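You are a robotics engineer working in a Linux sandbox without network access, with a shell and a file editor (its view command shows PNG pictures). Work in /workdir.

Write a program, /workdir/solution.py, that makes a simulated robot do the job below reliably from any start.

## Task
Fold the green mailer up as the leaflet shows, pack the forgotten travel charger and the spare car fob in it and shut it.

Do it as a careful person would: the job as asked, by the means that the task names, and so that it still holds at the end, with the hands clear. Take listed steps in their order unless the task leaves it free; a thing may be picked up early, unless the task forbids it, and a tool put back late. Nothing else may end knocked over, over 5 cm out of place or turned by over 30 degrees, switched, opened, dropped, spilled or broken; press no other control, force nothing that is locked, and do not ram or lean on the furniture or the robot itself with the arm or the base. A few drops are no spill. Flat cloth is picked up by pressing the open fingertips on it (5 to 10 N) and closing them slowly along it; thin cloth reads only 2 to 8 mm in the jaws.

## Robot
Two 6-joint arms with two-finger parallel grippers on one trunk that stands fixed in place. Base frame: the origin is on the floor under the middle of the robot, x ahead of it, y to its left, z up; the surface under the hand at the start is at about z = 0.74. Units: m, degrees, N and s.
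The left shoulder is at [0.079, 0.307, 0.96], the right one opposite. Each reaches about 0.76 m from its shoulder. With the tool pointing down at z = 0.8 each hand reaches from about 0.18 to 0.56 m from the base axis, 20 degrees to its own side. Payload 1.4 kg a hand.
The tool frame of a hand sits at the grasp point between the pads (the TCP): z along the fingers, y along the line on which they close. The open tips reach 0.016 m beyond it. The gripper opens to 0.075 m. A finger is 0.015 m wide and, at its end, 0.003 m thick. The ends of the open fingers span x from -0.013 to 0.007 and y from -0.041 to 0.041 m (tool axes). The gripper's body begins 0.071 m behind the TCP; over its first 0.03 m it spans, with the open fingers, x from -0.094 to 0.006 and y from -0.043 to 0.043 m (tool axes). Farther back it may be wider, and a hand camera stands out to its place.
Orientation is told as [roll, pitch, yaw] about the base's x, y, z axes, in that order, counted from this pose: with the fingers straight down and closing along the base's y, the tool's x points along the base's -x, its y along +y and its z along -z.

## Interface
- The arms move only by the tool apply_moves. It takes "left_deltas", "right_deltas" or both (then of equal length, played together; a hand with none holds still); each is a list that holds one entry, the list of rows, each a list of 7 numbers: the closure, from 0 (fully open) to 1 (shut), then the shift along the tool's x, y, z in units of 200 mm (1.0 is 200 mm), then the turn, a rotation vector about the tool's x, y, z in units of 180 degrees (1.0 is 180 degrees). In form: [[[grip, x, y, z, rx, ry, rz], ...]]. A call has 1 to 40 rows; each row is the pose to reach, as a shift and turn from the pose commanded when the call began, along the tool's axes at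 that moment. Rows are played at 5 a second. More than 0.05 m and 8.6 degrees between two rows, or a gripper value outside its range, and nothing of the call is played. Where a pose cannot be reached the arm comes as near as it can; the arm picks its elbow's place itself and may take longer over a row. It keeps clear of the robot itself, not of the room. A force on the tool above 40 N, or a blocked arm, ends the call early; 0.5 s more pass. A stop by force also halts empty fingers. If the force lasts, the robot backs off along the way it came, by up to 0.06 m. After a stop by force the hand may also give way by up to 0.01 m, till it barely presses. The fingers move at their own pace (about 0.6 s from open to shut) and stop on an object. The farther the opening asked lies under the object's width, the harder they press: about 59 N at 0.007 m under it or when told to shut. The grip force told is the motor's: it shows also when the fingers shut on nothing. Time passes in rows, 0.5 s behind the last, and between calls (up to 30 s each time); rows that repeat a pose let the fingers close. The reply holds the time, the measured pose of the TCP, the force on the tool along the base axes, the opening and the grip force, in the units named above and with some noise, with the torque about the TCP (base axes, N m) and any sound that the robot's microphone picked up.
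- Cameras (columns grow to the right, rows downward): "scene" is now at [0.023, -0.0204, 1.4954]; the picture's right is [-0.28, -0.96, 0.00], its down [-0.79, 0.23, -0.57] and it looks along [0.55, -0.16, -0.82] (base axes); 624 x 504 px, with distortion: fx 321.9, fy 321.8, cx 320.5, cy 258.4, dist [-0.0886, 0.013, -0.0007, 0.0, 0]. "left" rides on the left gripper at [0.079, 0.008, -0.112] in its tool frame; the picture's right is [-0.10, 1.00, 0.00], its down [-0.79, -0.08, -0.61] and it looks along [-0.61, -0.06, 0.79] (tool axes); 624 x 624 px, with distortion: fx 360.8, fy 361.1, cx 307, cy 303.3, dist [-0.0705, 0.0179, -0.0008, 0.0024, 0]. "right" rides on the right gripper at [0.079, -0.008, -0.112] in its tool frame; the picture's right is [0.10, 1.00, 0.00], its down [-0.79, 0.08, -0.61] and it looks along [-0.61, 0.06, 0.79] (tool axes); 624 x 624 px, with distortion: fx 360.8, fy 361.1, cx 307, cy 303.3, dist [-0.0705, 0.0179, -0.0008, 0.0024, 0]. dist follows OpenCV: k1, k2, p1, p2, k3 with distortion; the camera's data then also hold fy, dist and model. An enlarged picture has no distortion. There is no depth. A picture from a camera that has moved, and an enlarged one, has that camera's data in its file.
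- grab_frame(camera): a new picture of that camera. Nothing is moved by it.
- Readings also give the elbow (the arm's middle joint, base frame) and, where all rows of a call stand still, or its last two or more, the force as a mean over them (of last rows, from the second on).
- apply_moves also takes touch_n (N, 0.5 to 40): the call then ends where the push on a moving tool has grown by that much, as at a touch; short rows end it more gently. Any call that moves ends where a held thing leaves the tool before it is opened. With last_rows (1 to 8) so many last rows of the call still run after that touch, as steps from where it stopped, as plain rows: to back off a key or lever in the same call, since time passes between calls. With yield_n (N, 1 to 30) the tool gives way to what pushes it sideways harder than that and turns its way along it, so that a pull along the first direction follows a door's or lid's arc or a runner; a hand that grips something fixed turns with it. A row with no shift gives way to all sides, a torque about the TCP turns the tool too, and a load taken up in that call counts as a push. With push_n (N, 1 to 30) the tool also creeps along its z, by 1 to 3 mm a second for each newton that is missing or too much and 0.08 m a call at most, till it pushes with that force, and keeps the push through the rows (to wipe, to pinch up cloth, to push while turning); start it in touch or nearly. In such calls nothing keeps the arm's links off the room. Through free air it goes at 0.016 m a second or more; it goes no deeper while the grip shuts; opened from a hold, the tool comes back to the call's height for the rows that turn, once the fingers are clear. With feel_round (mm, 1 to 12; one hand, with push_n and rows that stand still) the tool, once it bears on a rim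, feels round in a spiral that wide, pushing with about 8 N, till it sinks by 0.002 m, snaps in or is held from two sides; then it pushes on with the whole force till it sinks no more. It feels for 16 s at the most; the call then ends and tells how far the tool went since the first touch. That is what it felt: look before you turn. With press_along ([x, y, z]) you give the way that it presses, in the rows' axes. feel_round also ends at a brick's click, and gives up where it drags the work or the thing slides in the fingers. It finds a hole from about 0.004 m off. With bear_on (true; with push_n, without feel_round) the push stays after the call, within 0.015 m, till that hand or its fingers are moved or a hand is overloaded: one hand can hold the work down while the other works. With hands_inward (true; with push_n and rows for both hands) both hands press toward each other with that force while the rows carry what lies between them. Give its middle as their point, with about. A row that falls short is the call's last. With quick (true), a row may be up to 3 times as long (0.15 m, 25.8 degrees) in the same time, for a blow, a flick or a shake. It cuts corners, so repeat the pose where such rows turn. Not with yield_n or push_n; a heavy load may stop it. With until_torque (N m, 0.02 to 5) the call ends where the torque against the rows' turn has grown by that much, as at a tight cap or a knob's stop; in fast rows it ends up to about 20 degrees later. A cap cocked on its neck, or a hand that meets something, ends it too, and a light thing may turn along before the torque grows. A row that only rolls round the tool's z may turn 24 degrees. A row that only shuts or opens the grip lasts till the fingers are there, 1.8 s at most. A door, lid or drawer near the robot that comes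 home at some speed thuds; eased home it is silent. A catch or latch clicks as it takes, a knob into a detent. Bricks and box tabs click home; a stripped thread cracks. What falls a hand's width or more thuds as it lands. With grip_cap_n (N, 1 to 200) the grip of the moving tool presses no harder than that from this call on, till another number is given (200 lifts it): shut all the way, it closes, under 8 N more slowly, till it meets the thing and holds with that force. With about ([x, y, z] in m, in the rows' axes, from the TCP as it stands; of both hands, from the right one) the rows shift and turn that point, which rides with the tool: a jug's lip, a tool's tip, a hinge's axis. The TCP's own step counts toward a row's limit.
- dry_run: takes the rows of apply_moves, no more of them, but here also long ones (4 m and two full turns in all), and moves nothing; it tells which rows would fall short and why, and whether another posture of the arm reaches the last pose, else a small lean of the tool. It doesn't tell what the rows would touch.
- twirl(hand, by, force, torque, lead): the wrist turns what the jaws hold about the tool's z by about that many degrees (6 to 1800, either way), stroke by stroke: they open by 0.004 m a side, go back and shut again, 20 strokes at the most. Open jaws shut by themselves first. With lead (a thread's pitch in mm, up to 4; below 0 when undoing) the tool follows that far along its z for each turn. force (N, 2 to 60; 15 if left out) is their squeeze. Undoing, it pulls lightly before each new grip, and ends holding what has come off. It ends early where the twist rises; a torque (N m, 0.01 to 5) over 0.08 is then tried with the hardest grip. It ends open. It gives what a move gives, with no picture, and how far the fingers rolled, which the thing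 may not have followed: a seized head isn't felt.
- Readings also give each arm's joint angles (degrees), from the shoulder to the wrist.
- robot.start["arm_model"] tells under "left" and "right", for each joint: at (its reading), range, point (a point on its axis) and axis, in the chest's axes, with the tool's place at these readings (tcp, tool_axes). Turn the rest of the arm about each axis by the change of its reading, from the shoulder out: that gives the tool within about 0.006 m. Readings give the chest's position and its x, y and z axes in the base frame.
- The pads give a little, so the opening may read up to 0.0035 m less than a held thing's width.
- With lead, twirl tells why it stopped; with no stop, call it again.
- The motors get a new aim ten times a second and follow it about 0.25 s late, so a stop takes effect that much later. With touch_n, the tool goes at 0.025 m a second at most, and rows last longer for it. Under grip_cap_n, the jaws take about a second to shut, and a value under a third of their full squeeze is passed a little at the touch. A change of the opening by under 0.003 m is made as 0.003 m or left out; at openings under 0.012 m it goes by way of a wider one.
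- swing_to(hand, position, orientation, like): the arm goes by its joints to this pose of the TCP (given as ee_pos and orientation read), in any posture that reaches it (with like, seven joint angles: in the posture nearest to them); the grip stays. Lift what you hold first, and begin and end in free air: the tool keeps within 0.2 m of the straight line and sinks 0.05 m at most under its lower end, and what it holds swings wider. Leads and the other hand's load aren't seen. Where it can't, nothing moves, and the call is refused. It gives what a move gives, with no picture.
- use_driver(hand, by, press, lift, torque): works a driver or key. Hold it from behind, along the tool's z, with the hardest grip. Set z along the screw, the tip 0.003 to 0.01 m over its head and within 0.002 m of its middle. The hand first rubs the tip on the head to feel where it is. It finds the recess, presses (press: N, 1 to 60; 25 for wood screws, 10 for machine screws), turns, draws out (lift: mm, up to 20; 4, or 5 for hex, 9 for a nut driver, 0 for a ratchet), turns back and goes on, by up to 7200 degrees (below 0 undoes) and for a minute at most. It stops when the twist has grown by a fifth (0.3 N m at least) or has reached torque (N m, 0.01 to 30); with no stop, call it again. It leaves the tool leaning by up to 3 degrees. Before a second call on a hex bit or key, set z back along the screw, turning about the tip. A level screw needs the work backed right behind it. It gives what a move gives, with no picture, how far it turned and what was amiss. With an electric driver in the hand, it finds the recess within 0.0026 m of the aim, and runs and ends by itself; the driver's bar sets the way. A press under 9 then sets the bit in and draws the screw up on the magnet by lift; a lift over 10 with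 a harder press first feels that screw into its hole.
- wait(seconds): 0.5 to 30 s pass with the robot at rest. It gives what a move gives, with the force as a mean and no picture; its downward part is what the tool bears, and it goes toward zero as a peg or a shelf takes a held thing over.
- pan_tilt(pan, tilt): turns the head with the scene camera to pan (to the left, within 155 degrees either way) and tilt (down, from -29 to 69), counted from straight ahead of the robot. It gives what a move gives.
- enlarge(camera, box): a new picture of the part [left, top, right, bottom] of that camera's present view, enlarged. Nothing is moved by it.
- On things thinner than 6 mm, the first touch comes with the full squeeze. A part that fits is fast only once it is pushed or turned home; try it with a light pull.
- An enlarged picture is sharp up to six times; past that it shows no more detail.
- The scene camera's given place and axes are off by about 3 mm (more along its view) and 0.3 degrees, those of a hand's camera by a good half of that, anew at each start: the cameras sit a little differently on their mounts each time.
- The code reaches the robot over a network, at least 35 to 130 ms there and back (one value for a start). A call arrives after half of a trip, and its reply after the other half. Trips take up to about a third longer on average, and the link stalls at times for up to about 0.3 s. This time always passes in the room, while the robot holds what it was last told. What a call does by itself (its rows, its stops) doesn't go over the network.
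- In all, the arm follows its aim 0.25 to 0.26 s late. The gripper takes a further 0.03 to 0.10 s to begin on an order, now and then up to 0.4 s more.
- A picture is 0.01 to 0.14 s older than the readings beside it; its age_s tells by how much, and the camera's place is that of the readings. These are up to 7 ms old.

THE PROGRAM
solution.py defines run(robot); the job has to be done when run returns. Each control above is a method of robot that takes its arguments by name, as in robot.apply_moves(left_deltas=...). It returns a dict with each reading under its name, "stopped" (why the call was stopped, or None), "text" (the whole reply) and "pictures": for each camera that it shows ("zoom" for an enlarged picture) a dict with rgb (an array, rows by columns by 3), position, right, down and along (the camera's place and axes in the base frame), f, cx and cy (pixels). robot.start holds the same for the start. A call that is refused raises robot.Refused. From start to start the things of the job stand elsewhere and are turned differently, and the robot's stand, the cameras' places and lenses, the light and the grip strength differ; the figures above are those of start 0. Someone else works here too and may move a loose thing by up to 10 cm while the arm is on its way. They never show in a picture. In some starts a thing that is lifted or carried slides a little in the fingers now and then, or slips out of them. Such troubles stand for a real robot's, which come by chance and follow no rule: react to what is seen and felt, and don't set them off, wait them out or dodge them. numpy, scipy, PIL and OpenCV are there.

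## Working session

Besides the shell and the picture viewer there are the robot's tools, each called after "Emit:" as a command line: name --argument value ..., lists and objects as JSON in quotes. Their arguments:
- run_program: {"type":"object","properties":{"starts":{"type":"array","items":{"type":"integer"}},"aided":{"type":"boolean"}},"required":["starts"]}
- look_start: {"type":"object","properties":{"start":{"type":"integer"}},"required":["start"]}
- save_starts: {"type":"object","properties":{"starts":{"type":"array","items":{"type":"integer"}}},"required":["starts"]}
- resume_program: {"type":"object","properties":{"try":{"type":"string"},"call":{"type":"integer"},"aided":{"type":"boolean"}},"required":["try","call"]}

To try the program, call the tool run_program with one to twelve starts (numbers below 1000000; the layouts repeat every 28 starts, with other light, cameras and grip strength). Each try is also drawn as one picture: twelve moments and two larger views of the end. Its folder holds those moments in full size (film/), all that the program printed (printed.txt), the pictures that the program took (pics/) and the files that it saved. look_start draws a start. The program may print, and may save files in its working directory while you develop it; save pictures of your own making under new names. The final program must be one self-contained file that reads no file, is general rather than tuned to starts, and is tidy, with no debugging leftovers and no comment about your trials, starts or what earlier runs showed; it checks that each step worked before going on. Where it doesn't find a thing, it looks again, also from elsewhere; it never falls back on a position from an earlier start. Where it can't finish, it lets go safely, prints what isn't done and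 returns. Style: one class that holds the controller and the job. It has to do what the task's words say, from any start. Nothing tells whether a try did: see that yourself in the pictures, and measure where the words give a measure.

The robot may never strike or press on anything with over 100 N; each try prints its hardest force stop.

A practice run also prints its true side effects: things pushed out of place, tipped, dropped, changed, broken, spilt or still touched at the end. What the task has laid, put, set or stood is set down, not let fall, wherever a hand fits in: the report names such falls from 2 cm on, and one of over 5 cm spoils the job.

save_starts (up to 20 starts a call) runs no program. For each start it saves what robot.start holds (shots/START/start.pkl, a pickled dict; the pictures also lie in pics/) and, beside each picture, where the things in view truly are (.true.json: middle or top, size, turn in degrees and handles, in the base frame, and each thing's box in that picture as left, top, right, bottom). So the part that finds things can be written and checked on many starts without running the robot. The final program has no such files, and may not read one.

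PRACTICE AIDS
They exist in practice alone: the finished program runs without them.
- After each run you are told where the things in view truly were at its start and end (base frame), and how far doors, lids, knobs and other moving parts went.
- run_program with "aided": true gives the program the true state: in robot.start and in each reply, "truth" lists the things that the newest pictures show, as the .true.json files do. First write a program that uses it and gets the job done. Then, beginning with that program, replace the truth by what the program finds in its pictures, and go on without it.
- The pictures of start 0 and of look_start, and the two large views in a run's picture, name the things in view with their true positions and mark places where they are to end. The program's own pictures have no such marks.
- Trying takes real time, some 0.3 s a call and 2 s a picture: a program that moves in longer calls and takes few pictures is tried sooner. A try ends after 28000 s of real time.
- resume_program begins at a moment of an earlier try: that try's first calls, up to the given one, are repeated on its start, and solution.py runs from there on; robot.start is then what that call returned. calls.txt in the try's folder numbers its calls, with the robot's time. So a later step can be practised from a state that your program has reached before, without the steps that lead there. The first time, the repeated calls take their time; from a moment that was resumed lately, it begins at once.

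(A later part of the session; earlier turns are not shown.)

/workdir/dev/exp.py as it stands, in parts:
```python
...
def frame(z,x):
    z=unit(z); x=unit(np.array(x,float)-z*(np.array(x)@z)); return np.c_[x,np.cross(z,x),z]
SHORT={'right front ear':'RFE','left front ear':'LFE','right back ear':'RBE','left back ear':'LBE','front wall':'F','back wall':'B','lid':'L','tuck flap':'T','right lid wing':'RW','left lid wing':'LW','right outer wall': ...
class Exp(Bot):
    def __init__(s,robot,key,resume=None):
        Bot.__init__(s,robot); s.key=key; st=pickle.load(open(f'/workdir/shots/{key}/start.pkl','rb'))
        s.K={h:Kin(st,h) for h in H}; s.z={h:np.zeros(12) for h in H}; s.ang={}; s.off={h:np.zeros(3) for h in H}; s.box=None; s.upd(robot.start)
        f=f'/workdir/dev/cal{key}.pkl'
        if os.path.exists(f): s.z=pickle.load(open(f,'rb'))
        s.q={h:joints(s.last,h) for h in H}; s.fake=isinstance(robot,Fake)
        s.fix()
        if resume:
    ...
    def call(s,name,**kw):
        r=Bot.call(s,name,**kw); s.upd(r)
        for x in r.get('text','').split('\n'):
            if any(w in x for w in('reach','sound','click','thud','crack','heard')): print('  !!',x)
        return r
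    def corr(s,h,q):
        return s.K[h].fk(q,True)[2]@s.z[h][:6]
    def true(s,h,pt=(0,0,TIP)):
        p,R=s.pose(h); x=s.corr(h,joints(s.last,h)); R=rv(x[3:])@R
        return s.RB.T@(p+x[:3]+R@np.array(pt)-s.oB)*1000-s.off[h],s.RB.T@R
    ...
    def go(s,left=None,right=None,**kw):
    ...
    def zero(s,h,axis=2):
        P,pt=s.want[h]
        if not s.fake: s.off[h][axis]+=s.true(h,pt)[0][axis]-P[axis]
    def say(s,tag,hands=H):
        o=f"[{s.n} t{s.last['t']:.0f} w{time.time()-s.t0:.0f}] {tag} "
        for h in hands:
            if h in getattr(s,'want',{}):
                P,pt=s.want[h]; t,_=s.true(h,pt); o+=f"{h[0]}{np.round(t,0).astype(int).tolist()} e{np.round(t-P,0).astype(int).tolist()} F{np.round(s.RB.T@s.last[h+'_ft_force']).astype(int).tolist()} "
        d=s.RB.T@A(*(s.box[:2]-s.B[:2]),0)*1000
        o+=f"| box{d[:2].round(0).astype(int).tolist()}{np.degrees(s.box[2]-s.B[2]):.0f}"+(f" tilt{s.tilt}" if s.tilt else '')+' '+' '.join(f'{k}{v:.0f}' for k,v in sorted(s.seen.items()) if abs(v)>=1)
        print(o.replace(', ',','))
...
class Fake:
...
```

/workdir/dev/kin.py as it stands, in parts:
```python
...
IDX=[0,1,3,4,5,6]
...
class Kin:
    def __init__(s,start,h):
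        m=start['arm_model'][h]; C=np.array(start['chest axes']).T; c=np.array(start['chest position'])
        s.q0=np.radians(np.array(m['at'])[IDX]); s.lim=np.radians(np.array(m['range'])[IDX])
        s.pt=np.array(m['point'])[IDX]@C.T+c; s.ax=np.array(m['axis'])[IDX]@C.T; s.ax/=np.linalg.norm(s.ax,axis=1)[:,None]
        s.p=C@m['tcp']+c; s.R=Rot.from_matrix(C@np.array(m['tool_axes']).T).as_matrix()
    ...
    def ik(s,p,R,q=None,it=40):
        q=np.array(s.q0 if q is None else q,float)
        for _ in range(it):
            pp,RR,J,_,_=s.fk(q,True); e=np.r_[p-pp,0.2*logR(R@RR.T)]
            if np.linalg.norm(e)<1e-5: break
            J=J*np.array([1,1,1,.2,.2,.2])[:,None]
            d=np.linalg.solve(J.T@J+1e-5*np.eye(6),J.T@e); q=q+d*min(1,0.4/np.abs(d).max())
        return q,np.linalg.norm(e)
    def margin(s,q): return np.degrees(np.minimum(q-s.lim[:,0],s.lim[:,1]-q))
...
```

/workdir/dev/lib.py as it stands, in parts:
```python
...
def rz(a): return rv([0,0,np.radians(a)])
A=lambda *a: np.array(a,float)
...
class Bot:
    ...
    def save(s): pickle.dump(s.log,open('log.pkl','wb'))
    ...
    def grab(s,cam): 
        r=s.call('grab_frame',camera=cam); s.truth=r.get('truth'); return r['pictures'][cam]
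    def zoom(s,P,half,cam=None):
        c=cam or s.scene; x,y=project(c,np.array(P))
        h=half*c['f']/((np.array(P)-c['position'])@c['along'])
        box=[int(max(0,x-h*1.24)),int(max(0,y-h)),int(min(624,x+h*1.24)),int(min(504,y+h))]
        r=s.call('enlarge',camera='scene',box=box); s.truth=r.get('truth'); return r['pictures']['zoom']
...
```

```bash
cd /workdir; cat runs/015_start4/printed.txt; sed -n 1,40p runs/015_start4/solution.py; cat > tmp/w1.py <<'E'
import sys; sys.path.insert(0,'/workdir/dev')
from exp import *
st=pickle.load(open('/workdir/shots/4/start.pkl','rb')); K=Kin(st,'right')
# max lean of hand (top of the hand leans toward azimuth az) with tip at (x,y,z)
for z in (.743,.81,.90):
  print('z',z,' lean limit toward +x,+y,-x,-y (right arm)')
  for x in (.25,.3,.35,.4,.45,.5,.55,.6):
    o=f'{x:.2f} '
    for y in (.2,.1,0,-.1,-.2,-.3):
        r=[]
        for az in (0,90,180,270):
            d=A(np.cos(np.radians(az)),np.sin(np.radians(az)),0); ok=[]; q=None
            for t in range(0,91,10):
                R=rv(np.cross([0,0,1],d)*np.radians(t))@rpy(0,0,0); p=A(x,y,z)-R[:,2]*.016
                q,e=K.ik(p,R,q)
                if e<1e-3 and K.margin(q)[:5].min()>1: ok.append(t)
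                else: q=None
            r.append(f'{ok[0]//10}-{ok[-1]//10}' if ok else '---')
        o+=' | '+' '.join(r)
    print(o)
E
python3 tmp/w1.py
```

```text
[27 t39 w8] bent70 r[125,-6,50] e[9,-6,2] F[6,-3,5] | box[1,1]1 RI-1 RO58 RT4
[28 t41 w13]    back r[150,-5,21] e[6,-5,5] F[6,-3,4] | box[1,1]1 RI10 RO24 RT28
[29 t43 w18] bent90 r[103,-2,53] e[4,-2,1] F[2,-1,0] | box[1,1]1 RI2 RO83 RT4
[30 t44 w24]    back r[139,-1,28] e[0,-1,0] F[0,-3,1] | box[1,1]1 RI3 RO48 RT8
[31 t47 w31] bent110 r[86,0,47] e[4,0,-3] F[2,-2,0] | box[1,1]1 RI3 RO104 RT9
[33 t49 w39]    back r[128,1,41] e[1,1,0] F[0,-2,1] | box[1,1]1 RI3 RO54 RT8
[34 t51 w47] bent130 r[70,2,43] e[4,2,2] F[2,-1,1] | box[1,1]1 RI3 RO124 RT8
[35 t53 w52]    back r[113,0,47] e[1,0,-2] F[-1,-1,0] | box[1,1]1 RI3 RO72 RT8
[36 t64 w82] wait r[113,0,47] e[1,0,-2] F[0,-1,0] | box[1,1]1 RI3 RO72 RT8
import sys; sys.path.insert(0,'/workdir/dev')
from exp import *
def run(robot):
    b=Exp(robot,4,('014',25))
    try:
        b.scene=b.grab('scene')
        t=np.radians(50); Rr=frame((-np.sin(t),0,-np.cos(t)),(0,-1,0)); R=lambda *P,F=None:(P,Rr,1,None,F)
        def at(a,r=50): a=np.radians(a); return R(96+r*np.cos(a)+3*np.sin(a),0,1.5+r*np.sin(a)-3*np.cos(a))
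        cur=40
        for a in (70,90,110,130):
            b.go(right=[at(x) for x in np.linspace(cur,a,5)],v=.08); b.say('bent%d'%a,['right'])
            if a==110: b.zoom(b.oB+b.RB@A(.05,0,0.05),.16)
            cur=max(a-55,20)
            b.go(right=[at(x) for x in np.linspace(a,cur,6)],v=.08); b.say('   back',['right'])
        b.call('wait',seconds=10); b.say('wait',['right'])
        b.zoom(b.oB+b.RB@A(.05,0,0.05),.16)
    finally: b.save()
if __name__=='__main__':
    os.chdir('/tmp'); run(Fake(4))
z 0.743  lean limit toward +x,+y,-x,-y (right arm)
0.25  | --- --- 1-8 1-8 | 0-2 0-1 0-8 0-7 | 0-4 0-3 0-8 0-7 | 0-5 0-5 0-8 0-8 | 0-5 0-6 0-3 0-9 | 0-6 0-8 0-2 0-8
0.30  | --- --- 2-9 2-8 | 0-1 0-1 0-8 0-8 | 0-3 0-3 0-8 0-8 | 0-4 0-4 0-7 0-8 | 0-4 0-6 0-5 0-8 | 0-5 0-7 0-3 0-7
0.35  | --- --- 3-9 2-9 | 0-0 0-0 0-8 0-8 | 0-2 0-2 0-8 0-8 | 0-3 0-4 0-7 0-8 | 0-3 0-6 0-6 0-8 | 0-4 0-7 0-5 0-7
0.40  | --- --- 4-9 3-9 | --- --- 1-9 1-9 | 0-1 0-1 0-8 0-8 | 0-2 0-3 0-7 0-8 | 0-2 0-5 0-6 0-8 | 0-3 0-7 0-5 0-7
0.45  | --- --- 5-9 5-9 | --- --- 2-9 2-9 | 0-0 0-0 0-8 0-9 | 0-1 0-2 0-7 0-8 | 0-2 0-4 0-6 0-7 | 0-2 0-6 0-6 0-6
0.50  | --- --- 6-9 7-8 | --- --- 3-9 4-9 | --- --- 1-8 2-9 | 0-0 0-0 0-7 0-8 | 0-0 0-2 0-7 0-7 | 0-1 0-5 0-7 0-5
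0.55  | --- --- 8-8 --- | --- --- 4-9 7-8 | --- --- 2-9 5-9 | --- --- 1-8 3-8 | --- --- 1-7 2-4 | 0-0 0-1 0-7 0-1
0.60  | --- --- --- --- | --- --- 6-9 --- | --- --- 4-9 --- | --- --- 2-8 --- | --- --- 2-8 --- | --- --- 2-8 ---
z 0.81  lean limit toward +x,+y,-x,-y (right arm)
0.25  | --- --- 2-8 1-8 | 0-2 0-1 0-8 0-8 | 0-3 0-2 0-8 0-7 | 0-4 0-4 0-8 0-8 | 0-5 0-6 0-4 0-8 | 0-5 0-7 0-3 0-7
0.30  | --- --- 3-9 2-9 | 0-1 0-0 0-9 0-8 | 0-2 0-2 0-8 0-8 | 0-3 0-4 0-8 0-8 | 0-4 0-5 0-5 0-8 | 0-4 0-7 0-4 0-7
0.35  | --- --- 4-9 3-9 | 0-0 0-0 0-9 0-8 | 0-1 0-1 0-8 0-8 | 0-2 0-3 0-7 0-8 | 0-3 0-5 0-6 0-8 | 0-3 0-7 0-5 0-7
0.40  | --- --- 5-9 4-9 | --- --- 1-9 1-9 | 0-1 0-1 0-8 0-8 | 0-2 0-3 0-7 0-8 | 0-2 0-4 0-7 0-8 | 0-2 0-6 0-6 0-6
0.45  | --- --- 6-9 5-9 | --- --- 3-9 3-9 | --- --- 1-8 1-9 | 0-1 0-1 0-8 0-8 | 0-1 0-4 0-7 0-7 | 0-1 0-6 0-7 0-6
0.50  | --- --- 6-9 7-9 | --- --- 4-9 4-9 | --- --- 2-9 2-9 | 0-0 0-0 0-8 0-8 | 0-0 0-2 0-7 0-7 | 0-0 0-4 0-7 0-4
0.55  | --- --- 8-9 --- | --- --- 5-9 7-9 | --- --- 3-9 5-9 | --- --- 2-8 4-8 | --- --- 1-8 --- | --- --- 1-8 ---
0.60  | --- --- --- --- | --- --- 6-9 --- | --- --- 4-9 --- | --- --- 3-9 --- | --- --- 2-8 --- | --- --- 2-8 ---
z 0.9  lean limit toward +x,+y,-x,-y (right arm)
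0.25  | --- --- 4-8 2-9 | 0-0 0-0 0-8 0-8 | 0-2 0-1 0-8 0-8 | 0-3 0-3 0-8 0-8 | 0-3 0-4 0-7 0-8 | 0-3 0-6 0-5 0-6
0.30  | --- --- 5-9 2-9 | --- --- 1-9 1-8 | 0-1 0-1 0-9 0-8 | 0-2 0-2 0-8 0-8 | 0-2 0-4 0-7 0-8 | 0-2 0-6 0-6 0-6
0.35  | --- --- 5-9 3-9 | --- --- 2-9 1-9 | 0-0 0-0 0-9 0-8 | 0-1 0-2 0-8 0-8 | 0-2 0-3 0-7 0-7 | 0-2 0-6 0-6 0-6
0.40  | --- --- 6-9 4-9 | --- --- 2-9 2-9 | --- --- 1-9 1-9 | 0-0 0-1 0-8 0-8 | 0-1 0-3 0-8 0-7 | 0-1 0-5 0-7 0-5
0.45  | --- --- 6-9 5-9 | --- --- 3-9 3-9 | --- --- 1-9 2-9 | 0-0 0-0 0-8 0-8 | 0-0 0-2 0-8 0-7 | 0-0 0-4 0-8 0-4
0.50  | --- --- 7-9 7-9 | --- --- 4-9 5-9 | --- --- 2-9 4-9 | --- --- 1-9 2-8 | --- --- 1-8 1-6 | 0-0 0-1 0-8 0-1
0.55  | --- --- 8-9 --- | --- --- 5-9 7-9 | --- --- 3-9 6-9 | --- --- 2-9 6-8 | --- --- 2-9 --- | --- --- 1-9 ---
0.60  | --- --- --- --- | --- --- 6-9 --- | --- --- 4-9 9-9 | --- --- 3-9 --- | --- --- 3-9 --- | --- --- 2-9 ---
```

```bash
cd /workdir
cat > solution.py <<'E'
import sys; sys.path.insert(0,'/workdir/dev')
from exp import *
def run(robot):
    b=Exp(robot,4)
    try:
        b.scene=b.grab('scene')
        for tilt in (0,15):
            t=np.radians(tilt); Rr=frame((-np.sin(t),0,-np.cos(t)),(0,-1,0))
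            pt=(0,0,TIP) if tilt==0 else (0,-.0375*np.sign(Rr[0,1])*-1,TIP)
            R=lambda *P,F=None:(P,Rr,0,pt,F)
            b.go(right=[R(40,0,40)]); b.go(right=[R(40,0,8),R(40,0,3,F=(0,0,-2))],v=.05); b.say('down',['right']); b.zero('right')
            for N in (2,6):
                b.go(right=[R(40,0,3,F=(0,0,-N))],v=.05); b.say(f'tilt{tilt} N{N}',['right'])
                for P,d in (((80,0),(1,0)),((40,0),(-1,0)),((40,30),(0,1)),((40,0),(0,-1))):
                    b.go(right=[R(*P,3,F=(.5*N*d[0],.5*N*d[1],-N))],v=.05); b.say(f'   {P}',['right'])
            b.go(right=[R(40,0,3),R(40,0,30)],v=.08)
    finally: b.save()
if __name__=='__main__':
    os.chdir('/tmp'); run(Fake(4))
E
python3 solution.py | head -30
```

```text
[3 t4 w0] down r[42,-1,-2] e[2,-1,-5] F[1,1,0] | box[0,0]0 
[4 t5 w0] tilt0 N2 r[42,-1,-2] e[2,-1,-5] F[1,1,0] | box[0,0]0 
[5 t6 w0]    (80,0) r[88,-3,-2] e[8,-3,-5] F[1,1,0] | box[0,0]0 
[6 t8 w0]    (40,0) r[35,1,-1] e[-5,1,-4] F[1,1,0] | box[0,0]0 
[7 t9 w0]    (40,30) r[40,37,-2] e[0,7,-5] F[1,1,0] | box[0,0]0 
[8 t11 w0]    (40,0) r[44,-9,-3] e[4,-9,-6] F[1,1,0] | box[0,0]0 
[9 t12 w0] tilt0 N6 r[45,-3,-12] e[5,-3,-15] F[1,1,0] | box[0,0]0 
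[10 t14 w0]    (80,0) r[103,-9,-12] e[23,-9,-15] F[1,1,0] | box[0,0]0 
[11 t16 w0]    (40,0) r[26,2,-9] e[-14,2,-12] F[1,1,0] | box[0,0]0 
[12 t17 w0]    (40,30) r[41,50,-11] e[1,20,-14] F[1,1,0] | box[0,0]0 
[13 t19 w0]    (40,0) r[51,-26,-13] e[11,-26,-16] F[1,1,0] | box[0,0]0 
[16 t23 w0] down r[43,-2,-2] e[3,-2,-5] F[1,1,0] | box[0,0]0 
[17 t24 w0] tilt15 N2 r[43,-2,-2] e[3,-2,-5] F[1,1,0] | box[0,0]0 
[18 t26 w0]    (80,0) r[88,-3,-3] e[8,-3,-6] F[1,1,0] | box[0,0]0 
[19 t28 w0]    (40,0) r[36,0,-1] e[-4,0,-4] F[1,1,0] | box[0,0]0 
[20 t29 w0]    (40,30) r[41,37,-1] e[1,7,-4] F[1,1,0] | box[0,0]0 
[21 t30 w0]    (40,0) r[44,-10,-3] e[4,-10,-6] F[1,1,0] | box[0,0]0 
[22 t31 w0] tilt15 N6 r[48,-5,-12] e[8,-5,-15] F[1,1,0] | box[0,0]0 
[23 t33 w0]    (80,0) r[105,-11,-13] e[25,-11,-16] F[1,1,0] | box[0,0]0 
[24 t35 w0]    (40,0) r[29,0,-8] e[-11,0,-11] F[1,1,0] | box[0,0]0 
[25 t37 w0]    (40,30) r[43,50,-10] e[3,20,-13] F[1,1,0] | box[0,0]0 
[26 t39 w0]    (40,0) r[54,-30,-13] e[14,-30,-16] F[1,1,0] | box[0,0]0 
```

Emit:
run_program --starts '[4]' --aided true

```text
start 4: the program ran to its end; ended at 42 s after 27 calls; force stops 0; side effects: none; picture: runs/017_start4/film.png
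truly, at the start (base frame, m): green mailer middle [0.38, -0.023, 0.741], turned -94.0 degrees; forgotten travel charger middle [0.517, 0.191, 0.75], turned -83.0 degrees; green mailer inside top [0.384, -0.023, 0.743], turned -94.0 degrees; spare car fob middle [0.415, -0.405, 0.748], turned -149.0 degrees; green mailer right inner wall middle [0.367, -0.226, 0.741], turned to 0.0 degrees (shut 90.0, open 0.0); green mailer right wall top middle [0.37, -0.19, 0.741], turned to 0.0 degrees (shut 90.0, open 0.0); green mailer right outer wall middle [0.372, -0.153, 0.741], turned to -0.0 degrees (shut 90.0, open 0.0); green mailer right front ear middle [0.283, -0.136, 0.741], turned to -0.0 degrees (shut 90.0, open 0.0); green mailer right back ear middle [0.462, -0.147, 0.741], turned to 0.0 degrees (shut 90.0, open 0.0); green mailer front wall middle [0.29, -0.017, 0.741], turned to 0.0 degrees (shut 90.0, open 0.0); green mailer right lid wing middle [0.553, -0.144, 0.741], turned to 0.0 degrees (shut 90.0, open 0.0); green mailer back wall middle [0.471, -0.029, 0.741], turned to -0.0 degrees (shut 90.0, open 0.0); green mailer left inner wall middle [0.393, 0.18, 0.741], turned to 0.0 degrees (shut 90.0, open 0.0); green mailer lid middle [0.56, -0.035, 0.741], turned to -0.0 degrees (shut 90.0, open 0.0); green mailer left wall top middle [0.391, 0.143, 0.741], turned to 0.0 degrees (shut 90.0, open 0.0); green mailer left front ear middle [0.298, 0.101, 0.741], turned to -0.0 degrees (shut 90.0, open 0.0)
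truly, at the end (base frame, m): green mailer middle [0.358, -0.023, 0.741], turned -95.0 degrees; forgotten travel charger middle [0.517, 0.191, 0.75], turned -83.0 degrees; green mailer inside top [0.362, -0.024, 0.743], turned -95.0 degrees; green mailer back wall middle [0.449, -0.032, 0.741], turned to 0.0 degrees (shut 90.0, open 0.0); green mailer front wall middle [0.268, -0.015, 0.742], turned to 0.1 degrees (shut 90.0, open 0.0); green mailer right outer wall middle [0.346, -0.153, 0.742], turned to 0.0 degrees (shut 90.0, open 0.0); green mailer right back ear middle [0.436, -0.15, 0.742], turned to 0.1 degrees (shut 90.0, open 0.0); green mailer left outer wall middle [0.371, 0.106, 0.742], turned to 0.0 degrees (shut 90.0, open 0.0); green mailer left back ear middle [0.459, 0.086, 0.742], turned to 0.0 degrees (shut 90.0, open 0.0); green mailer right front ear middle [0.258, -0.133, 0.742], turned to 0.1 degrees (shut 90.0, open 0.0); green mailer lid middle [0.538, -0.04, 0.742], turned to 0.0 degrees (shut 90.0, open 0.0); green mailer right wall top middle [0.343, -0.189, 0.742], turned to 0.0 degrees (shut 90.0, open 0.0); green mailer left front ear middle [0.28, 0.103, 0.742], turned to 0.2 degrees (shut 90.0, open 0.0); green mailer left wall top middle [0.374, 0.143, 0.742], turned to 0.0 degrees (shut 90.0, open 0.0); green mailer right lid wing middle [0.528, -0.15, 0.742], turned to 0.0 degrees (shut 90.0, open 0.0); green mailer right inner wall middle [0.339, -0.225, 0.742], turned to 0.0 degrees (shut 90.0, open 0.0)
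truly, parts that move: green mailer right inner wall turns from 90 (shut) to 0 (open) degrees: 0 at the start, 0 to 0 on the way, 0 at the end; green mailer right wall top turns from 90 (shut) to 0 (open) degrees: 0 at the start, 0 to 0 on the way, 0 at the end; green mailer right outer wall turns from 90 (shut) to 0 (open) degrees: -0 at the start, -0 to -0 on the way, 0 at the end; green mailer right front ear turns from 90 (shut) to 0 (open) degrees: -0 at the start, -0 to 0.1 on the way, 0.1 at the end; green mailer right back ear turns from 90 (shut) to 0 (open) degrees: 0 at the start, 0 to 0.1 on the way, 0.1 at the end; green mailer front wall turns from 90 (shut) to 0 (open) degrees: 0 at the start, 0 to 0.1 on the way, 0.1 at the end; green mailer right lid wing turns from 90 (shut) to 0 (open) degrees: 0 at the start, 0 to 0 on the way, 0 at the end; green mailer back wall turns from 90 (shut) to 0 (open) degrees: -0 at the start, -0 to -0 on the way, 0 at the end
[3 t4 w7] down r[41,2,6] e[1,2,3] F[0,1,3] | box[0,0]0 
[4 t5 w9] tilt0 N2 r[41,1,3] e[1,1,0] F[1,-2,1] | box[0,0]0 
[5 t6 w13]    (80,0) r[78,1,2] e[-2,1,-1] F[-1,2,1] | box[11,-2]1 
[6 t8 w19]    (40,0) r[38,1,3] e[-2,1,0] F[0,2,1] | box[0,-3]1 
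[7 t10 w24]    (40,30) r[39,31,3] e[-1,1,0] F[3,-4,1] | box[0,3]1 
[8 t11 w29]    (40,0) r[39,4,3] e[-1,4,0] F[0,2,2] | box[0,-6]0 
[9 t12 w31] tilt0 N6 r[39,6,2] e[-1,6,-1] F[-1,2,8] | box[0,-6]0 
[10 t14 w37]    (80,0) r[80,3,2] e[0,3,-1] F[-1,-2,5] | box[26,-11]1 
[11 t16 w43]    (40,0) r[38,3,2] e[-2,3,-1] F[4,-2,5] | box[0,-13]0 
[12 t18 w47]    (40,30) r[39,32,3] e[-1,2,0] F[2,-7,6] | box[-1,1]0 
[13 t20 w54]    (40,0) r[39,4,3] e[-1,4,0] F[0,4,6] | box[-1,-12]-1 
[16 t24 w59] down r[40,0,3] e[0,0,0] F[0,0,2] | box[-1,-13]-1 
[17 t25 w62] tilt15 N2 r[40,0,3] e[0,0,0] F[0,0,2] | box[-1,-13]-1 
[18 t27 w65]    (80,0) r[75,2,3] e[-5,2,0] F[-2,2,0] | box[15,-14]0 
[19 t29 w70]    (40,0) r[41,1,3] e[1,1,0] F[0,0,1] | box[7,-14]0 
[20 t30 w73]    (40,30) r[40,33,4] e[0,3,1] F[0,-2,1] | box[5,-7]0 
[21 t32 w77]    (40,0) r[39,5,3] e[-1,5,0] F[0,3,2] | box[4,-18]-1 
[22 t33 w78] tilt15 N6 r[39,6,3] e[-1,6,0] F[1,0,7] | box[4,-18]-1 
[23 t34 w82]    (80,0) r[77,6,2] e[-3,6,-1] F[-4,1,5] | box[26,-20]0 
[24 t37 w87]    (40,0) r[39,2,3] e[-1,2,0] F[2,0,4] | box[5,-23]-1 
[25 t38 w93]    (40,30) r[41,30,3] e[1,0,0] F[1,-4,5] | box[3,-6]0 
[26 t40 w97]    (40,0) r[40,4,3] e[0,4,0] F[0,4,6] | box[1,-21]-1
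```

```bash
cd /workdir
cat > solution.py <<'E'
import sys; sys.path.insert(0,'/workdir/dev')
from exp import *
def lean(t,az,x):
    t=np.radians(t); az=np.radians(az); return frame((-np.sin(t)*np.cos(az),-np.sin(t)*np.sin(az),-np.cos(t)),x)
def run(robot):
    b=Exp(robot,4)
    try:
        b.scene=b.grab('scene')
        U=-45; PB=(0,-.0375,TIP); PA=(0,.039,TIP)
        Rl=lambda t: lean(t,90,(-1,0,0))
        b.go(left=[((U,-133,40),Rl(-10),0,PB)],right=[((110,-170,60),lean(50,-45,(-1,-1,0)),1)])
        b.go(left=[((U,-133,8),Rl(-10),0,PB),((U,-133,0),Rl(-10),0,PB,(0,0,-2))],v=.05); b.say('down'); b.zero('left')
        b.go(left=[((U,-133,0),Rl(-10),0,PB,(0,0,-.8)),((U,-122,0),Rl(-10),0,PB,(0,1,-.8))],v=.04); b.say('edge')
        vb=b.true('left',PB)[0][1]
        b.go(left=[((U,vb,0),Rl(-3),0,PB,(0,0,-1.5)),((U,vb+76.5,3),Rl(-3),0,PA,(0,0,-20))],v=.06); b.say('press'); print(b.true('left',PB)[0])
        b.go(left=[((U,vb+76.5,3),Rl(-3),1,PA,(0,0,-20))]*6,grip_cap_n=8); b.say('shut'); print(b.true('left',PB)[0],b.last['left_grip_width'],b.last['left_grip_force'])
        b.zoom(b.oB+b.RB@A(0,-.08,0.02),.14)
        for t in (5,12,20,27):
            w=b.last['left_grip_width']/2
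            b.go(left=[((U,vb+76.5,3),Rl(t),1,(0,w+.0015,TIP),(0,0,-20))],w=15); b.say(f'roll{t}'); print(b.true('left',(0,-w,TIP))[0],b.last['left_grip_width'],b.last['left_grip_force'])
        b.zoom(b.oB+b.RB@A(0,-.08,0.02),.14); b.grab('left'); b.grab('right')
    finally: b.save()
if __name__=='__main__':
    os.chdir('/tmp'); run(Fake(4))
E
python3 solution.py | grep -E "IK|reach|Error"
```

```text
  IK? right [ 110 -170   60] [  39.   68.  191. -127.   88.   86.] 2.4383026874440474e-06
  !! out of reach ('right', array([ 0.194, -0.129,  0.792]), array([  39.,   68.,  191., -127.,   88.,   86.]))
```

Emit:
run_program --starts '[4]' --aided true

```text
start 4: the program ran to its end; ended at 20 s after 14 calls; force stops 0; side effects: lp box left side is still touched; picture: runs/018_start4/film.png
truly, at the start (base frame, m): green mailer middle [0.38, -0.023, 0.741], turned -94.0 degrees; forgotten travel charger middle [0.517, 0.191, 0.75], turned -83.0 degrees; green mailer inside top [0.384, -0.023, 0.743], turned -94.0 degrees; spare car fob middle [0.415, -0.405, 0.748], turned -149.0 degrees; green mailer right inner wall middle [0.367, -0.226, 0.741], turned to 0.0 degrees (shut 90.0, open 0.0); green mailer right wall top middle [0.37, -0.19, 0.741], turned to 0.0 degrees (shut 90.0, open 0.0); green mailer right outer wall middle [0.372, -0.153, 0.741], turned to -0.0 degrees (shut 90.0, open 0.0); green mailer right front ear middle [0.283, -0.136, 0.741], turned to -0.0 degrees (shut 90.0, open 0.0); green mailer right back ear middle [0.462, -0.147, 0.741], turned to 0.0 degrees (shut 90.0, open 0.0); green mailer front wall middle [0.29, -0.017, 0.741], turned to 0.0 degrees (shut 90.0, open 0.0); green mailer right lid wing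 middle [0.553, -0.144, 0.741], turned to 0.0 degrees (shut 90.0, open 0.0); green mailer back wall middle [0.471, -0.029, 0.741], turned to -0.0 degrees (shut 90.0, open 0.0); green mailer left inner wall middle [0.393, 0.18, 0.741], turned to 0.0 degrees (shut 90.0, open 0.0); green mailer lid middle [0.56, -0.035, 0.741], turned to -0.0 degrees (shut 90.0, open 0.0); green mailer left wall top middle [0.391, 0.143, 0.741], turned to 0.0 degrees (shut 90.0, open 0.0); green mailer left front ear middle [0.298, 0.101, 0.741], turned to -0.0 degrees (shut 90.0, open 0.0)
truly, at the end (base frame, m): green mailer middle [0.387, -0.027, 0.742], turned -95.0 degrees; forgotten travel charger middle [0.517, 0.191, 0.75], turned -83.0 degrees; green mailer inside top [0.391, -0.028, 0.743], turned -95.0 degrees; spare car fob middle [0.415, -0.405, 0.748], turned -149.0 degrees; green mailer left wall top middle [0.403, 0.139, 0.741], turned to 0.0 degrees (shut 90.0, open 0.0); green mailer left outer wall middle [0.399, 0.102, 0.741], turned to -0.0 degrees (shut 90.0, open 0.0); green mailer left inner wall middle [0.406, 0.175, 0.742], turned to 0.0 degrees (shut 90.0, open 0.0); green mailer left front ear middle [0.309, 0.099, 0.742], turned to 0.0 degrees (shut 90.0, open 0.0); green mailer right front ear middle [0.287, -0.137, 0.742], turned to 0.0 degrees (shut 90.0, open 0.0); green mailer left back ear middle [0.488, 0.082, 0.742], turned to 0.0 degrees (shut 90.0, open 0.0); green mailer front wall middle [0.297, -0.019, 0.742], turned to 0.0 degrees (shut 90.0, open 0.0); green mailer right outer wall middle [0.375, -0.157, 0.742], turned to -0.0 degrees (shut 90.0, open 0.0); green mailer right wall top middle [0.372, -0.194, 0.742], turned to -0.0 degrees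 (shut 90.0, open 0.0); green mailer right inner wall middle [0.368, -0.23, 0.742], turned to -0.0 degrees (shut 90.0, open 0.0); green mailer back wall middle [0.478, -0.036, 0.742], turned to -0.0 degrees (shut 90.0, open 0.0); green mailer left lid wing middle [0.577, 0.065, 0.742], turned to 0.0 degrees (shut 90.0, open 0.0)
truly, parts that move: green mailer right inner wall turns from 90 (shut) to 0 (open) degrees: 0 at the start, 0 to 0 on the way, -0 at the end; green mailer right wall top turns from 90 (shut) to 0 (open) degrees: 0 at the start, 0 to 0 on the way, -0 at the end; green mailer right outer wall turns from 90 (shut) to 0 (open) degrees: -0 at the start, -0 to -0 on the way, -0 at the end; green mailer right front ear turns from 90 (shut) to 0 (open) degrees: -0 at the start, -0 to -0 on the way, 0 at the end; green mailer right back ear turns from 90 (shut) to 0 (open) degrees: 0 at the start, 0 to 0 on the way, 0 at the end; green mailer front wall turns from 90 (shut) to 0 (open) degrees: 0 at the start, 0 to 0 on the way, 0 at the end; green mailer right lid wing turns from 90 (shut) to 0 (open) degrees: 0 at the start, 0 to 0 on the way, 0 at the end; green mailer back wall turns from 90 (shut) to 0 (open) degrees: -0 at the start, -0 to -0 on the way, -0 at the end
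  IK? right [ 110 -170   60] [  39.   68.  191. -127.   88.   86.] 2.4383026874440474e-06
  !! right hand out of reach, approached as far as the arm can: row 14 (row 14: the arm would meet the robot's body; short by 0.014 m and 4.0 degrees)
[3 t5 w7] down l[-116,-129,27] e[-71,4,27] F[0,1,0] r[133,-144,77] e[23,26,17] F[0,2,0] | box[0,0]0 
[4 t7 w9] edge l[-120,-111,28] e[-75,11,28] F[0,-2,1] r[133,-144,77] e[23,26,17] F[1,1,0] | box[0,0]0 
[5 t10 w12] press l[-158,-96,-17] e[-113,-62,-20] F[-1,-1,0] r[133,-144,77] e[23,26,17] F[0,1,0] | box[0,0]0 
[-134.9265 -167.1235   -1.3774]
[6 t16 w17] shut l[-160,-98,-18] e[-115,-64,-21] F[0,0,0] r[133,-144,77] e[23,26,17] F[0,1,0] | box[0,0]0 
[-136.2467 -169.1445   -2.6009] 0.0 42.8
[8 t17 w20] roll5 l[-151,-67,-21] e[-106,-32,-24] F[-2,-2,1] r[133,-144,77] e[23,26,17] F[0,0,0] | box[0,0]0 
[-150.297   -67.952   -20.6432] 0.0 42.1
[9 t18 w21] roll12 l[-149,-53,-24] e[-104,-19,-27] F[0,-2,0] r[133,-144,77] e[23,26,17] F[0,1,0] | box[0,1]0 
[-148.1631  -54.4031  -23.8767] 0.0 42.0
[10 t19 w23] roll20 l[-149,-43,-26] e[-104,-9,-29] F[-1,-1,2] r[133,-144,77] e[23,26,17] F[0,0,0] | box[2,4]0 
[-148.615   -44.5785  -25.601 ] 0.0 42.2
[11 t20 w25] roll27 l[-148,-37,-28] e[-103,-2,-31] F[-2,-4,3] r[133,-144,76] e[23,26,16] F[0,0,0] | box[4,7]-1 
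[-148.1209  -38.0177  -27.1219] 0.0 42.3
```

View /workdir/runs/018_start4/film.png

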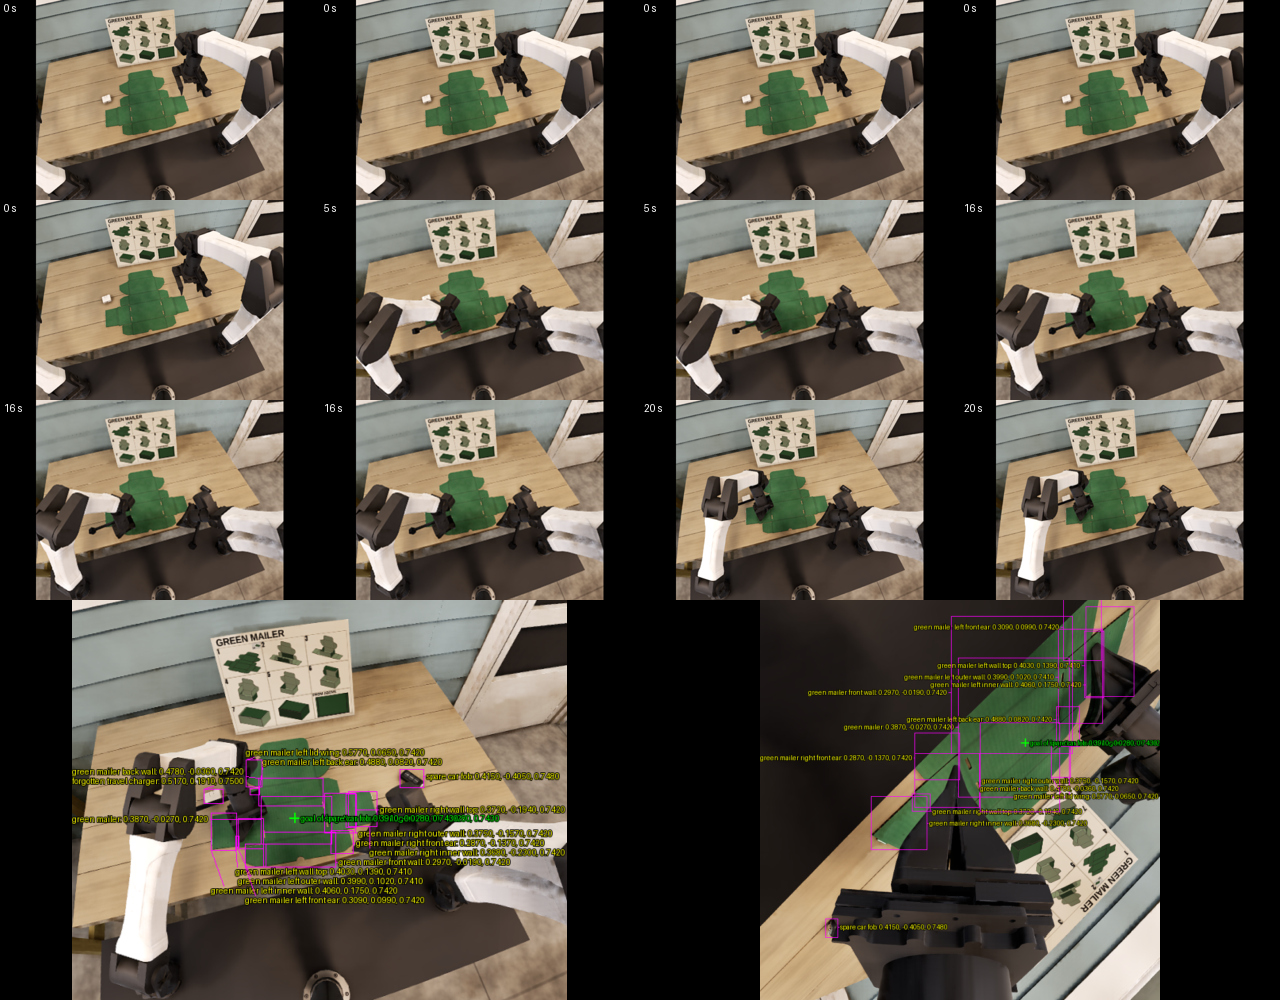

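```bash
cd /workdir; python3 - <<'E'
import pickle
L=pickle.load(open('runs/018_start4/log.pkl','rb'))
print(L[1]['r']['text']); print({k:type(v) for k,v in L[1]['r'].items()})
print(L[5]['r']['text'])
import cv2,numpy as np
ims=[cv2.resize(cv2.imread(f'shots/{k}/pics/000_scene.png'),(281,227),interpolation=cv2.INTER_AREA) for k in range(28)]
cv2.imwrite('tmp/a.png',np.vstack([np.hstack(ims[i:i+7]) for i in range(0,28,7)]))
E
```

```text
t: 3.5
left_ee_pos: [0.2889, 0.1041, 0.8284]
left_orientation: [10.5, -6.7, -77.3]
left_ft_force: [0.3, 1.2, 0.3]
left_torque: [-0.05, 0.02, -0.01]
left_grip_width: 0.0749
left_grip_force: 0.1
left_joint angles: [47.9, 14.5, 0.0, 124.9, 29.6, 95.9, -29.4]
left_elbow: [0.1181, 0.236, 1.2161]
right_ee_pos: [0.2245, -0.1527, 0.8315]
right_orientation: [37.0, -4.6, -36.2]
right_ft_force: [0.2, -0.4, 0.7]
right_torque: [0.01, -0.02, 0.05]
right_grip_width: 0.0
right_grip_force: 41.5
right_joint angles: [19.6, -23.0, 0.0, 170.5, -1.3, 73.5, 59.4]
right_elbow: [-0.0191, -0.328, 1.203]
right hand out of reach, approached as far as the arm can: row 14 (row 14: the arm would meet the robot's body; short by 0.014 m and 4.0 degrees)
left joints allow a turn about the tool's z of: [90.0, -160.0]
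right joints allow a turn about the tool's z of: [30.0, -20.0]
chest position: [0.0001, 0.0001, 0.96]
chest axes: [[1.0, 0.0, 0.0], [0.0, 1.0, 0.0], [0.0, 0.0, 1.0]]
head pan, tilt: [-15.8, 61.5]
{'stopped': <class 'NoneType'>, 'text': <class 'str'>, 't': <class 'float'>, 'left_ee_pos': <class 'list'>, 'left_orientation': <class 'list'>, 'left_ft_force': <class 'list'>, 'left_torque': <class 'list'>, 'left_grip_width': <class 'float'>, 'left_grip_force': <class 'float'>, 'left_joint angles': <class 'list'>, 'left_elbow': <class 'list'>, 'right_ee_pos': <class 'list'>, 'right_orientation': <class 'list'>, 'right_ft_force': <class 'list'>, 'right_torque': <class 'list'>, 'right_grip_width': <class 'float'>, 'right_grip_force': <class 'float'>, 'right_joint angles': <class 'list'>, 'right_elbow': <class 'list'>, 'right hand out of reach, approached as far as the arm can': <class 'str'>, "left joints allow a turn about the tool's z of": <class 'list'>, "right joints allow a turn about the tool's z of": <class 'list'>, 'chest position': <class 'list'>, 'chest axes': <class 'list'>, 'head pan, tilt': <class 'list'>, 'truth': <class 'list'>, 'pictures': <class 'dict'>}
t: 16.0
left_ee_pos: [0.2541, 0.1258, 0.7683]
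left_orientation: [-9.0, -0.3, -76.5]
left_ft_force: [0.3, -0.3, 0.3]
left_mean force: [0.06, 0.13, -0.05]
left_torque: [-0.02, -0.04, 0.01]
left_grip_width: 0.0
left_grip_force: 42.8
left_joint angles: [42.5, 28.6, 0.0, 122.5, 33.8, 82.4, -34.3]
left_elbow: [0.168, 0.2011, 1.1921]
right_ee_pos: [0.2242, -0.1528, 0.8313]
right_orientation: [37.0, -4.6, -36.2]
right_ft_force: [0.6, -0.2, 0.2]
right_mean force: [0.57, -0.17, -0.12]
right_torque: [0.0, -0.02, 0.01]
right_grip_width: 0.0
right_grip_force: 41.2
right_joint angles: [19.6, -23.1, 0.0, 170.5, -1.2, 73.5, 59.4]
right_elbow: [-0.0191, -0.328, 1.203]
left joints allow a turn about the tool's z of: [80.0, -160.0]
chest position: [0.0001, 0.0001, 0.96]
chest axes: [[1.0, 0.0, 0.0], [0.0, 1.0, 0.0], [0.0, 0.0, 1.0]]
head pan, tilt: [-15.8, 61.5]
```

View /workdir/tmp/a.png

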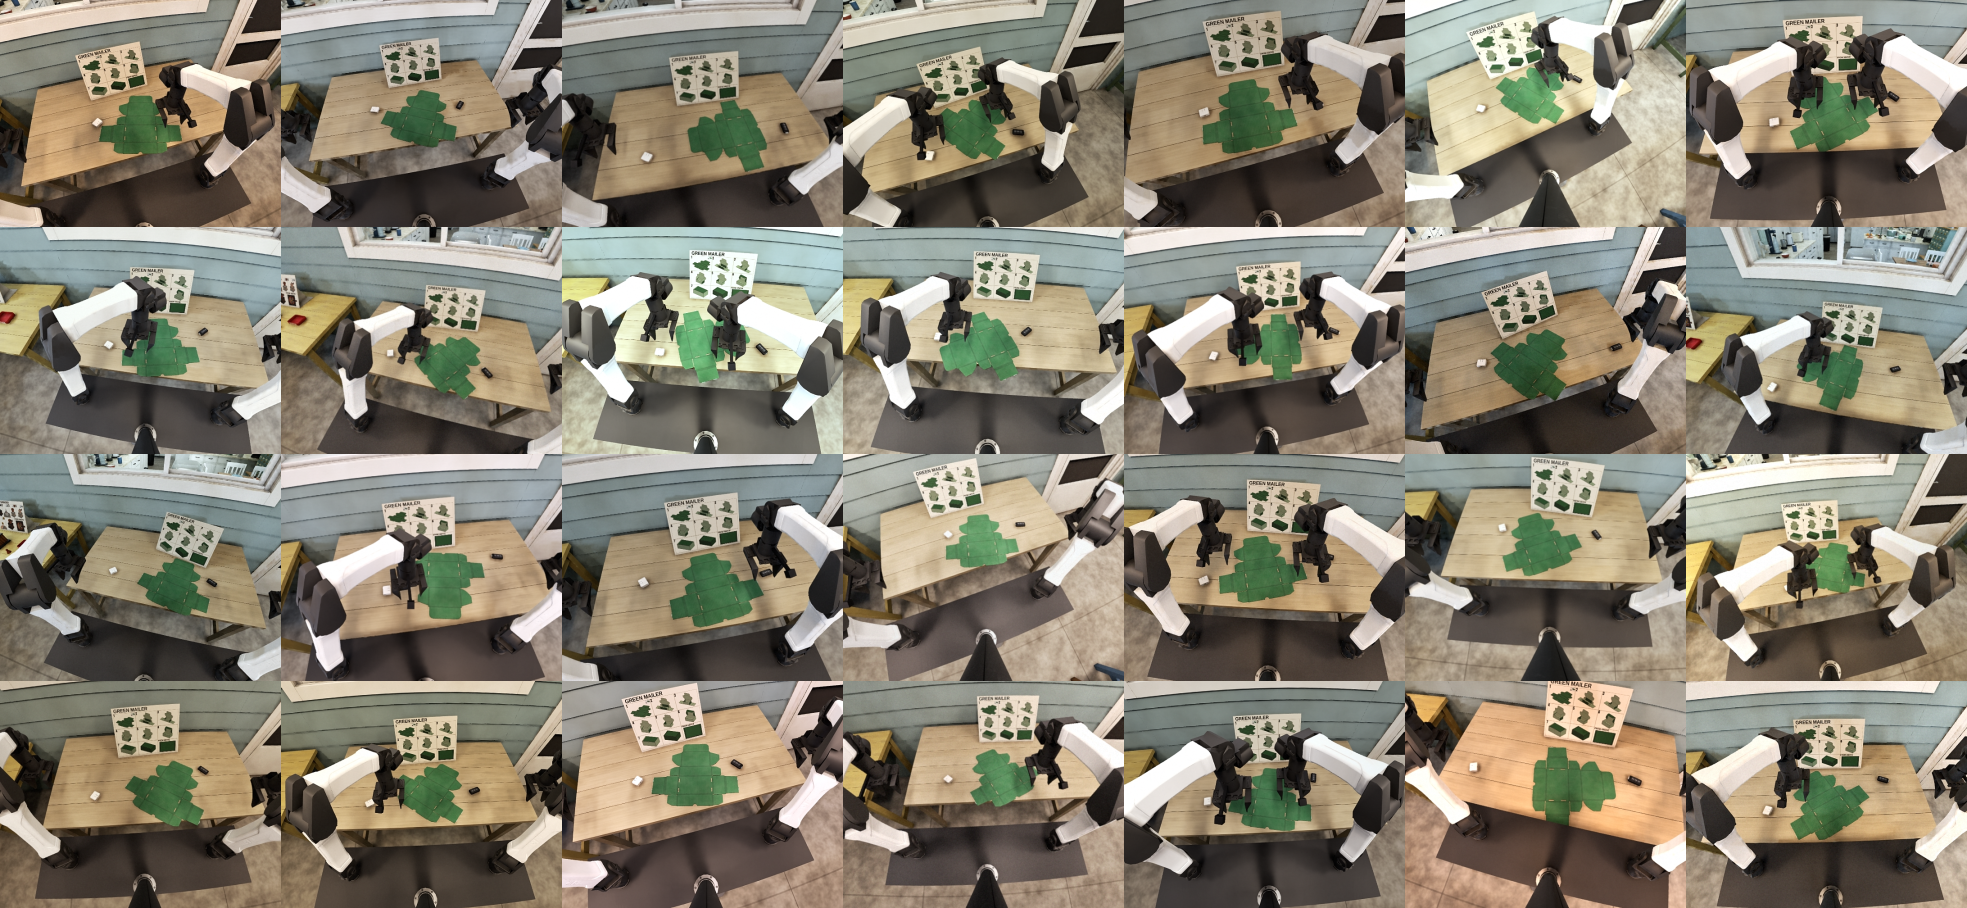

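```bash
cd /workdir; python3 - <<'E'
import re
s=open('dev/exp.py').read()
s=s.replace("""            if any(w in x for w in('reach','sound','click','thud','crack','heard')): print('  !!',x)
        return r""","""            if any(w in x for w in('reach','sound','click','thud','crack','heard')): print('  !!',x)
        if name=='apply_moves' and not getattr(s,'fake',0) and ('out of reach' in r['text'] or (r['stopped'] and not kw.get('touch_n'))): print(r['stopped']); s.say('FAIL'); raise SystemExit
        return r""")
s=s.replace("SHORT={","""def lean(t,az,x):
    t=np.radians(t); az=np.radians(az); return frame((-np.sin(t)*np.cos(az),-np.sin(t)*np.sin(az),-np.cos(t)),x)
SHORT={""")
s=s.replace("raise SystemExit","raise Stop").replace("class Exp(Bot):","class Stop(Exception): pass\nclass Exp(Bot):")
s+='''
def main(body,key=4,resume=None):
    def run(robot):
        b=Exp(robot,key,resume)
        try: b.scene=b.grab('scene'); body(b)
        except Stop: pass
        finally:
            if not b.fake: b.save()
    return run
'''
open('dev/exp.py','w').write(s)
s=open('dev/kin.py').read()
s=s.replace("s.lim=np.radians(np.array(m['range'])[IDX])","s.lim=np.radians(np.array(m['range'])[IDX]); s.lim[2,1]=np.radians(168)")
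open('dev/kin.py','w').write(s)
E
cat > tmp/w1.py <<'E'
import sys; sys.path.insert(0,'/workdir/dev')
from exp import *
st=pickle.load(open('/workdir/shots/4/start.pkl','rb')); K=Kin(st,'right')
for xdir in ('cam back','cam up'):
 for z in (.745,.79):
  print('z',z,xdir,' max lean toward az 180(-x),210,240,270 (right arm)')
  for x in (.22,.26,.3,.34,.38):
    o=f'{x:.2f} '
    for y in (.05,0,-.05,-.1,-.2):
        r=[]
        for az in (180,210,240,270):
            ok=[]; q=None; a=np.radians(az)
            for t in range(0,81,10):
                R=lean(t,az,(np.sin(a),-np.cos(a),0) if xdir=='cam back' else (-np.cos(a),-np.sin(a),0)); p=A(x,y,z)-R[:,2]*.016
                if xdir=='cam back' and az<230: R=R@rz(180)
                q,e=K.ik(p,R,q)
                if e<1e-3 and K.margin(q).min()>1: ok.append(t)
                else: q=None
            r.append(f'{ok[0]//10}-{ok[-1]//10}' if ok else '---')
        o+=' | '+' '.join(r)
    print(o)
E
python3 tmp/w1.py | head -12
```

```text
z 0.745 cam back  max lean toward az 180(-x),210,240,270 (right arm)
0.22  | 0-8 0-7 0-5 0-7 | 0-8 0-7 0-5 0-7 | 0-8 0-6 0-4 0-7 | 0-8 0-4 0-3 0-8 | 0-8 0-1 0-8 0-8
0.26  | 0-8 0-7 0-6 0-7 | 0-8 0-7 0-5 0-7 | 0-8 0-6 0-5 0-7 | 0-8 0-4 0-4 0-8 | 0-7 0-2 0-8 0-8
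0.30  | 0-8 0-7 0-6 0-8 | 0-8 0-6 0-6 0-8 | 0-8 0-6 0-6 0-8 | 0-8 0-5 0-6 0-8 | 0-4 0-2 0-8 0-8
0.34  | 0-8 0-7 0-6 0-8 | 0-8 0-6 0-6 0-8 | 0-8 0-6 0-6 0-8 | 0-7 0-5 0-6 0-8 | 0-6 0-3 0-8 0-8
0.38  | 0-8 0-7 0-7 0-8 | 0-8 0-6 0-7 0-8 | 0-8 0-6 0-7 0-8 | 0-7 0-5 0-7 0-8 | 0-6 0-5 0-8 0-8
z 0.79 cam back  max lean toward az 180(-x),210,240,270 (right arm)
0.22  | 0-8 0-8 0-6 0-7 | 0-8 0-7 0-5 0-7 | 0-8 0-7 0-4 0-7 | 0-8 0-4 0-3 0-8 | 0-8 0-1 0-8 0-8
0.26  | 0-8 0-7 0-6 0-7 | 0-8 0-7 0-6 0-7 | 0-8 0-6 0-5 0-8 | 0-8 0-4 0-4 0-8 | 0-4 0-2 0-8 0-8
0.30  | 0-8 0-7 0-6 0-8 | 0-8 0-7 0-6 0-8 | 0-8 0-6 0-6 0-8 | 0-8 0-5 0-6 0-8 | 0-4 0-3 0-8 0-8
0.34  | 0-8 0-7 0-7 0-8 | 0-8 0-7 0-7 0-8 | 0-8 0-6 0-6 0-8 | 0-7 0-6 0-7 0-8 | 0-5 0-3 0-8 0-8
0.38  | 0-8 0-7 0-7 0-8 | 0-8 0-7 0-7 0-8 | 0-8 0-6 0-7 0-8 | 0-7 0-6 0-7 0-8 | 0-6 0-4 0-8 0-8
```

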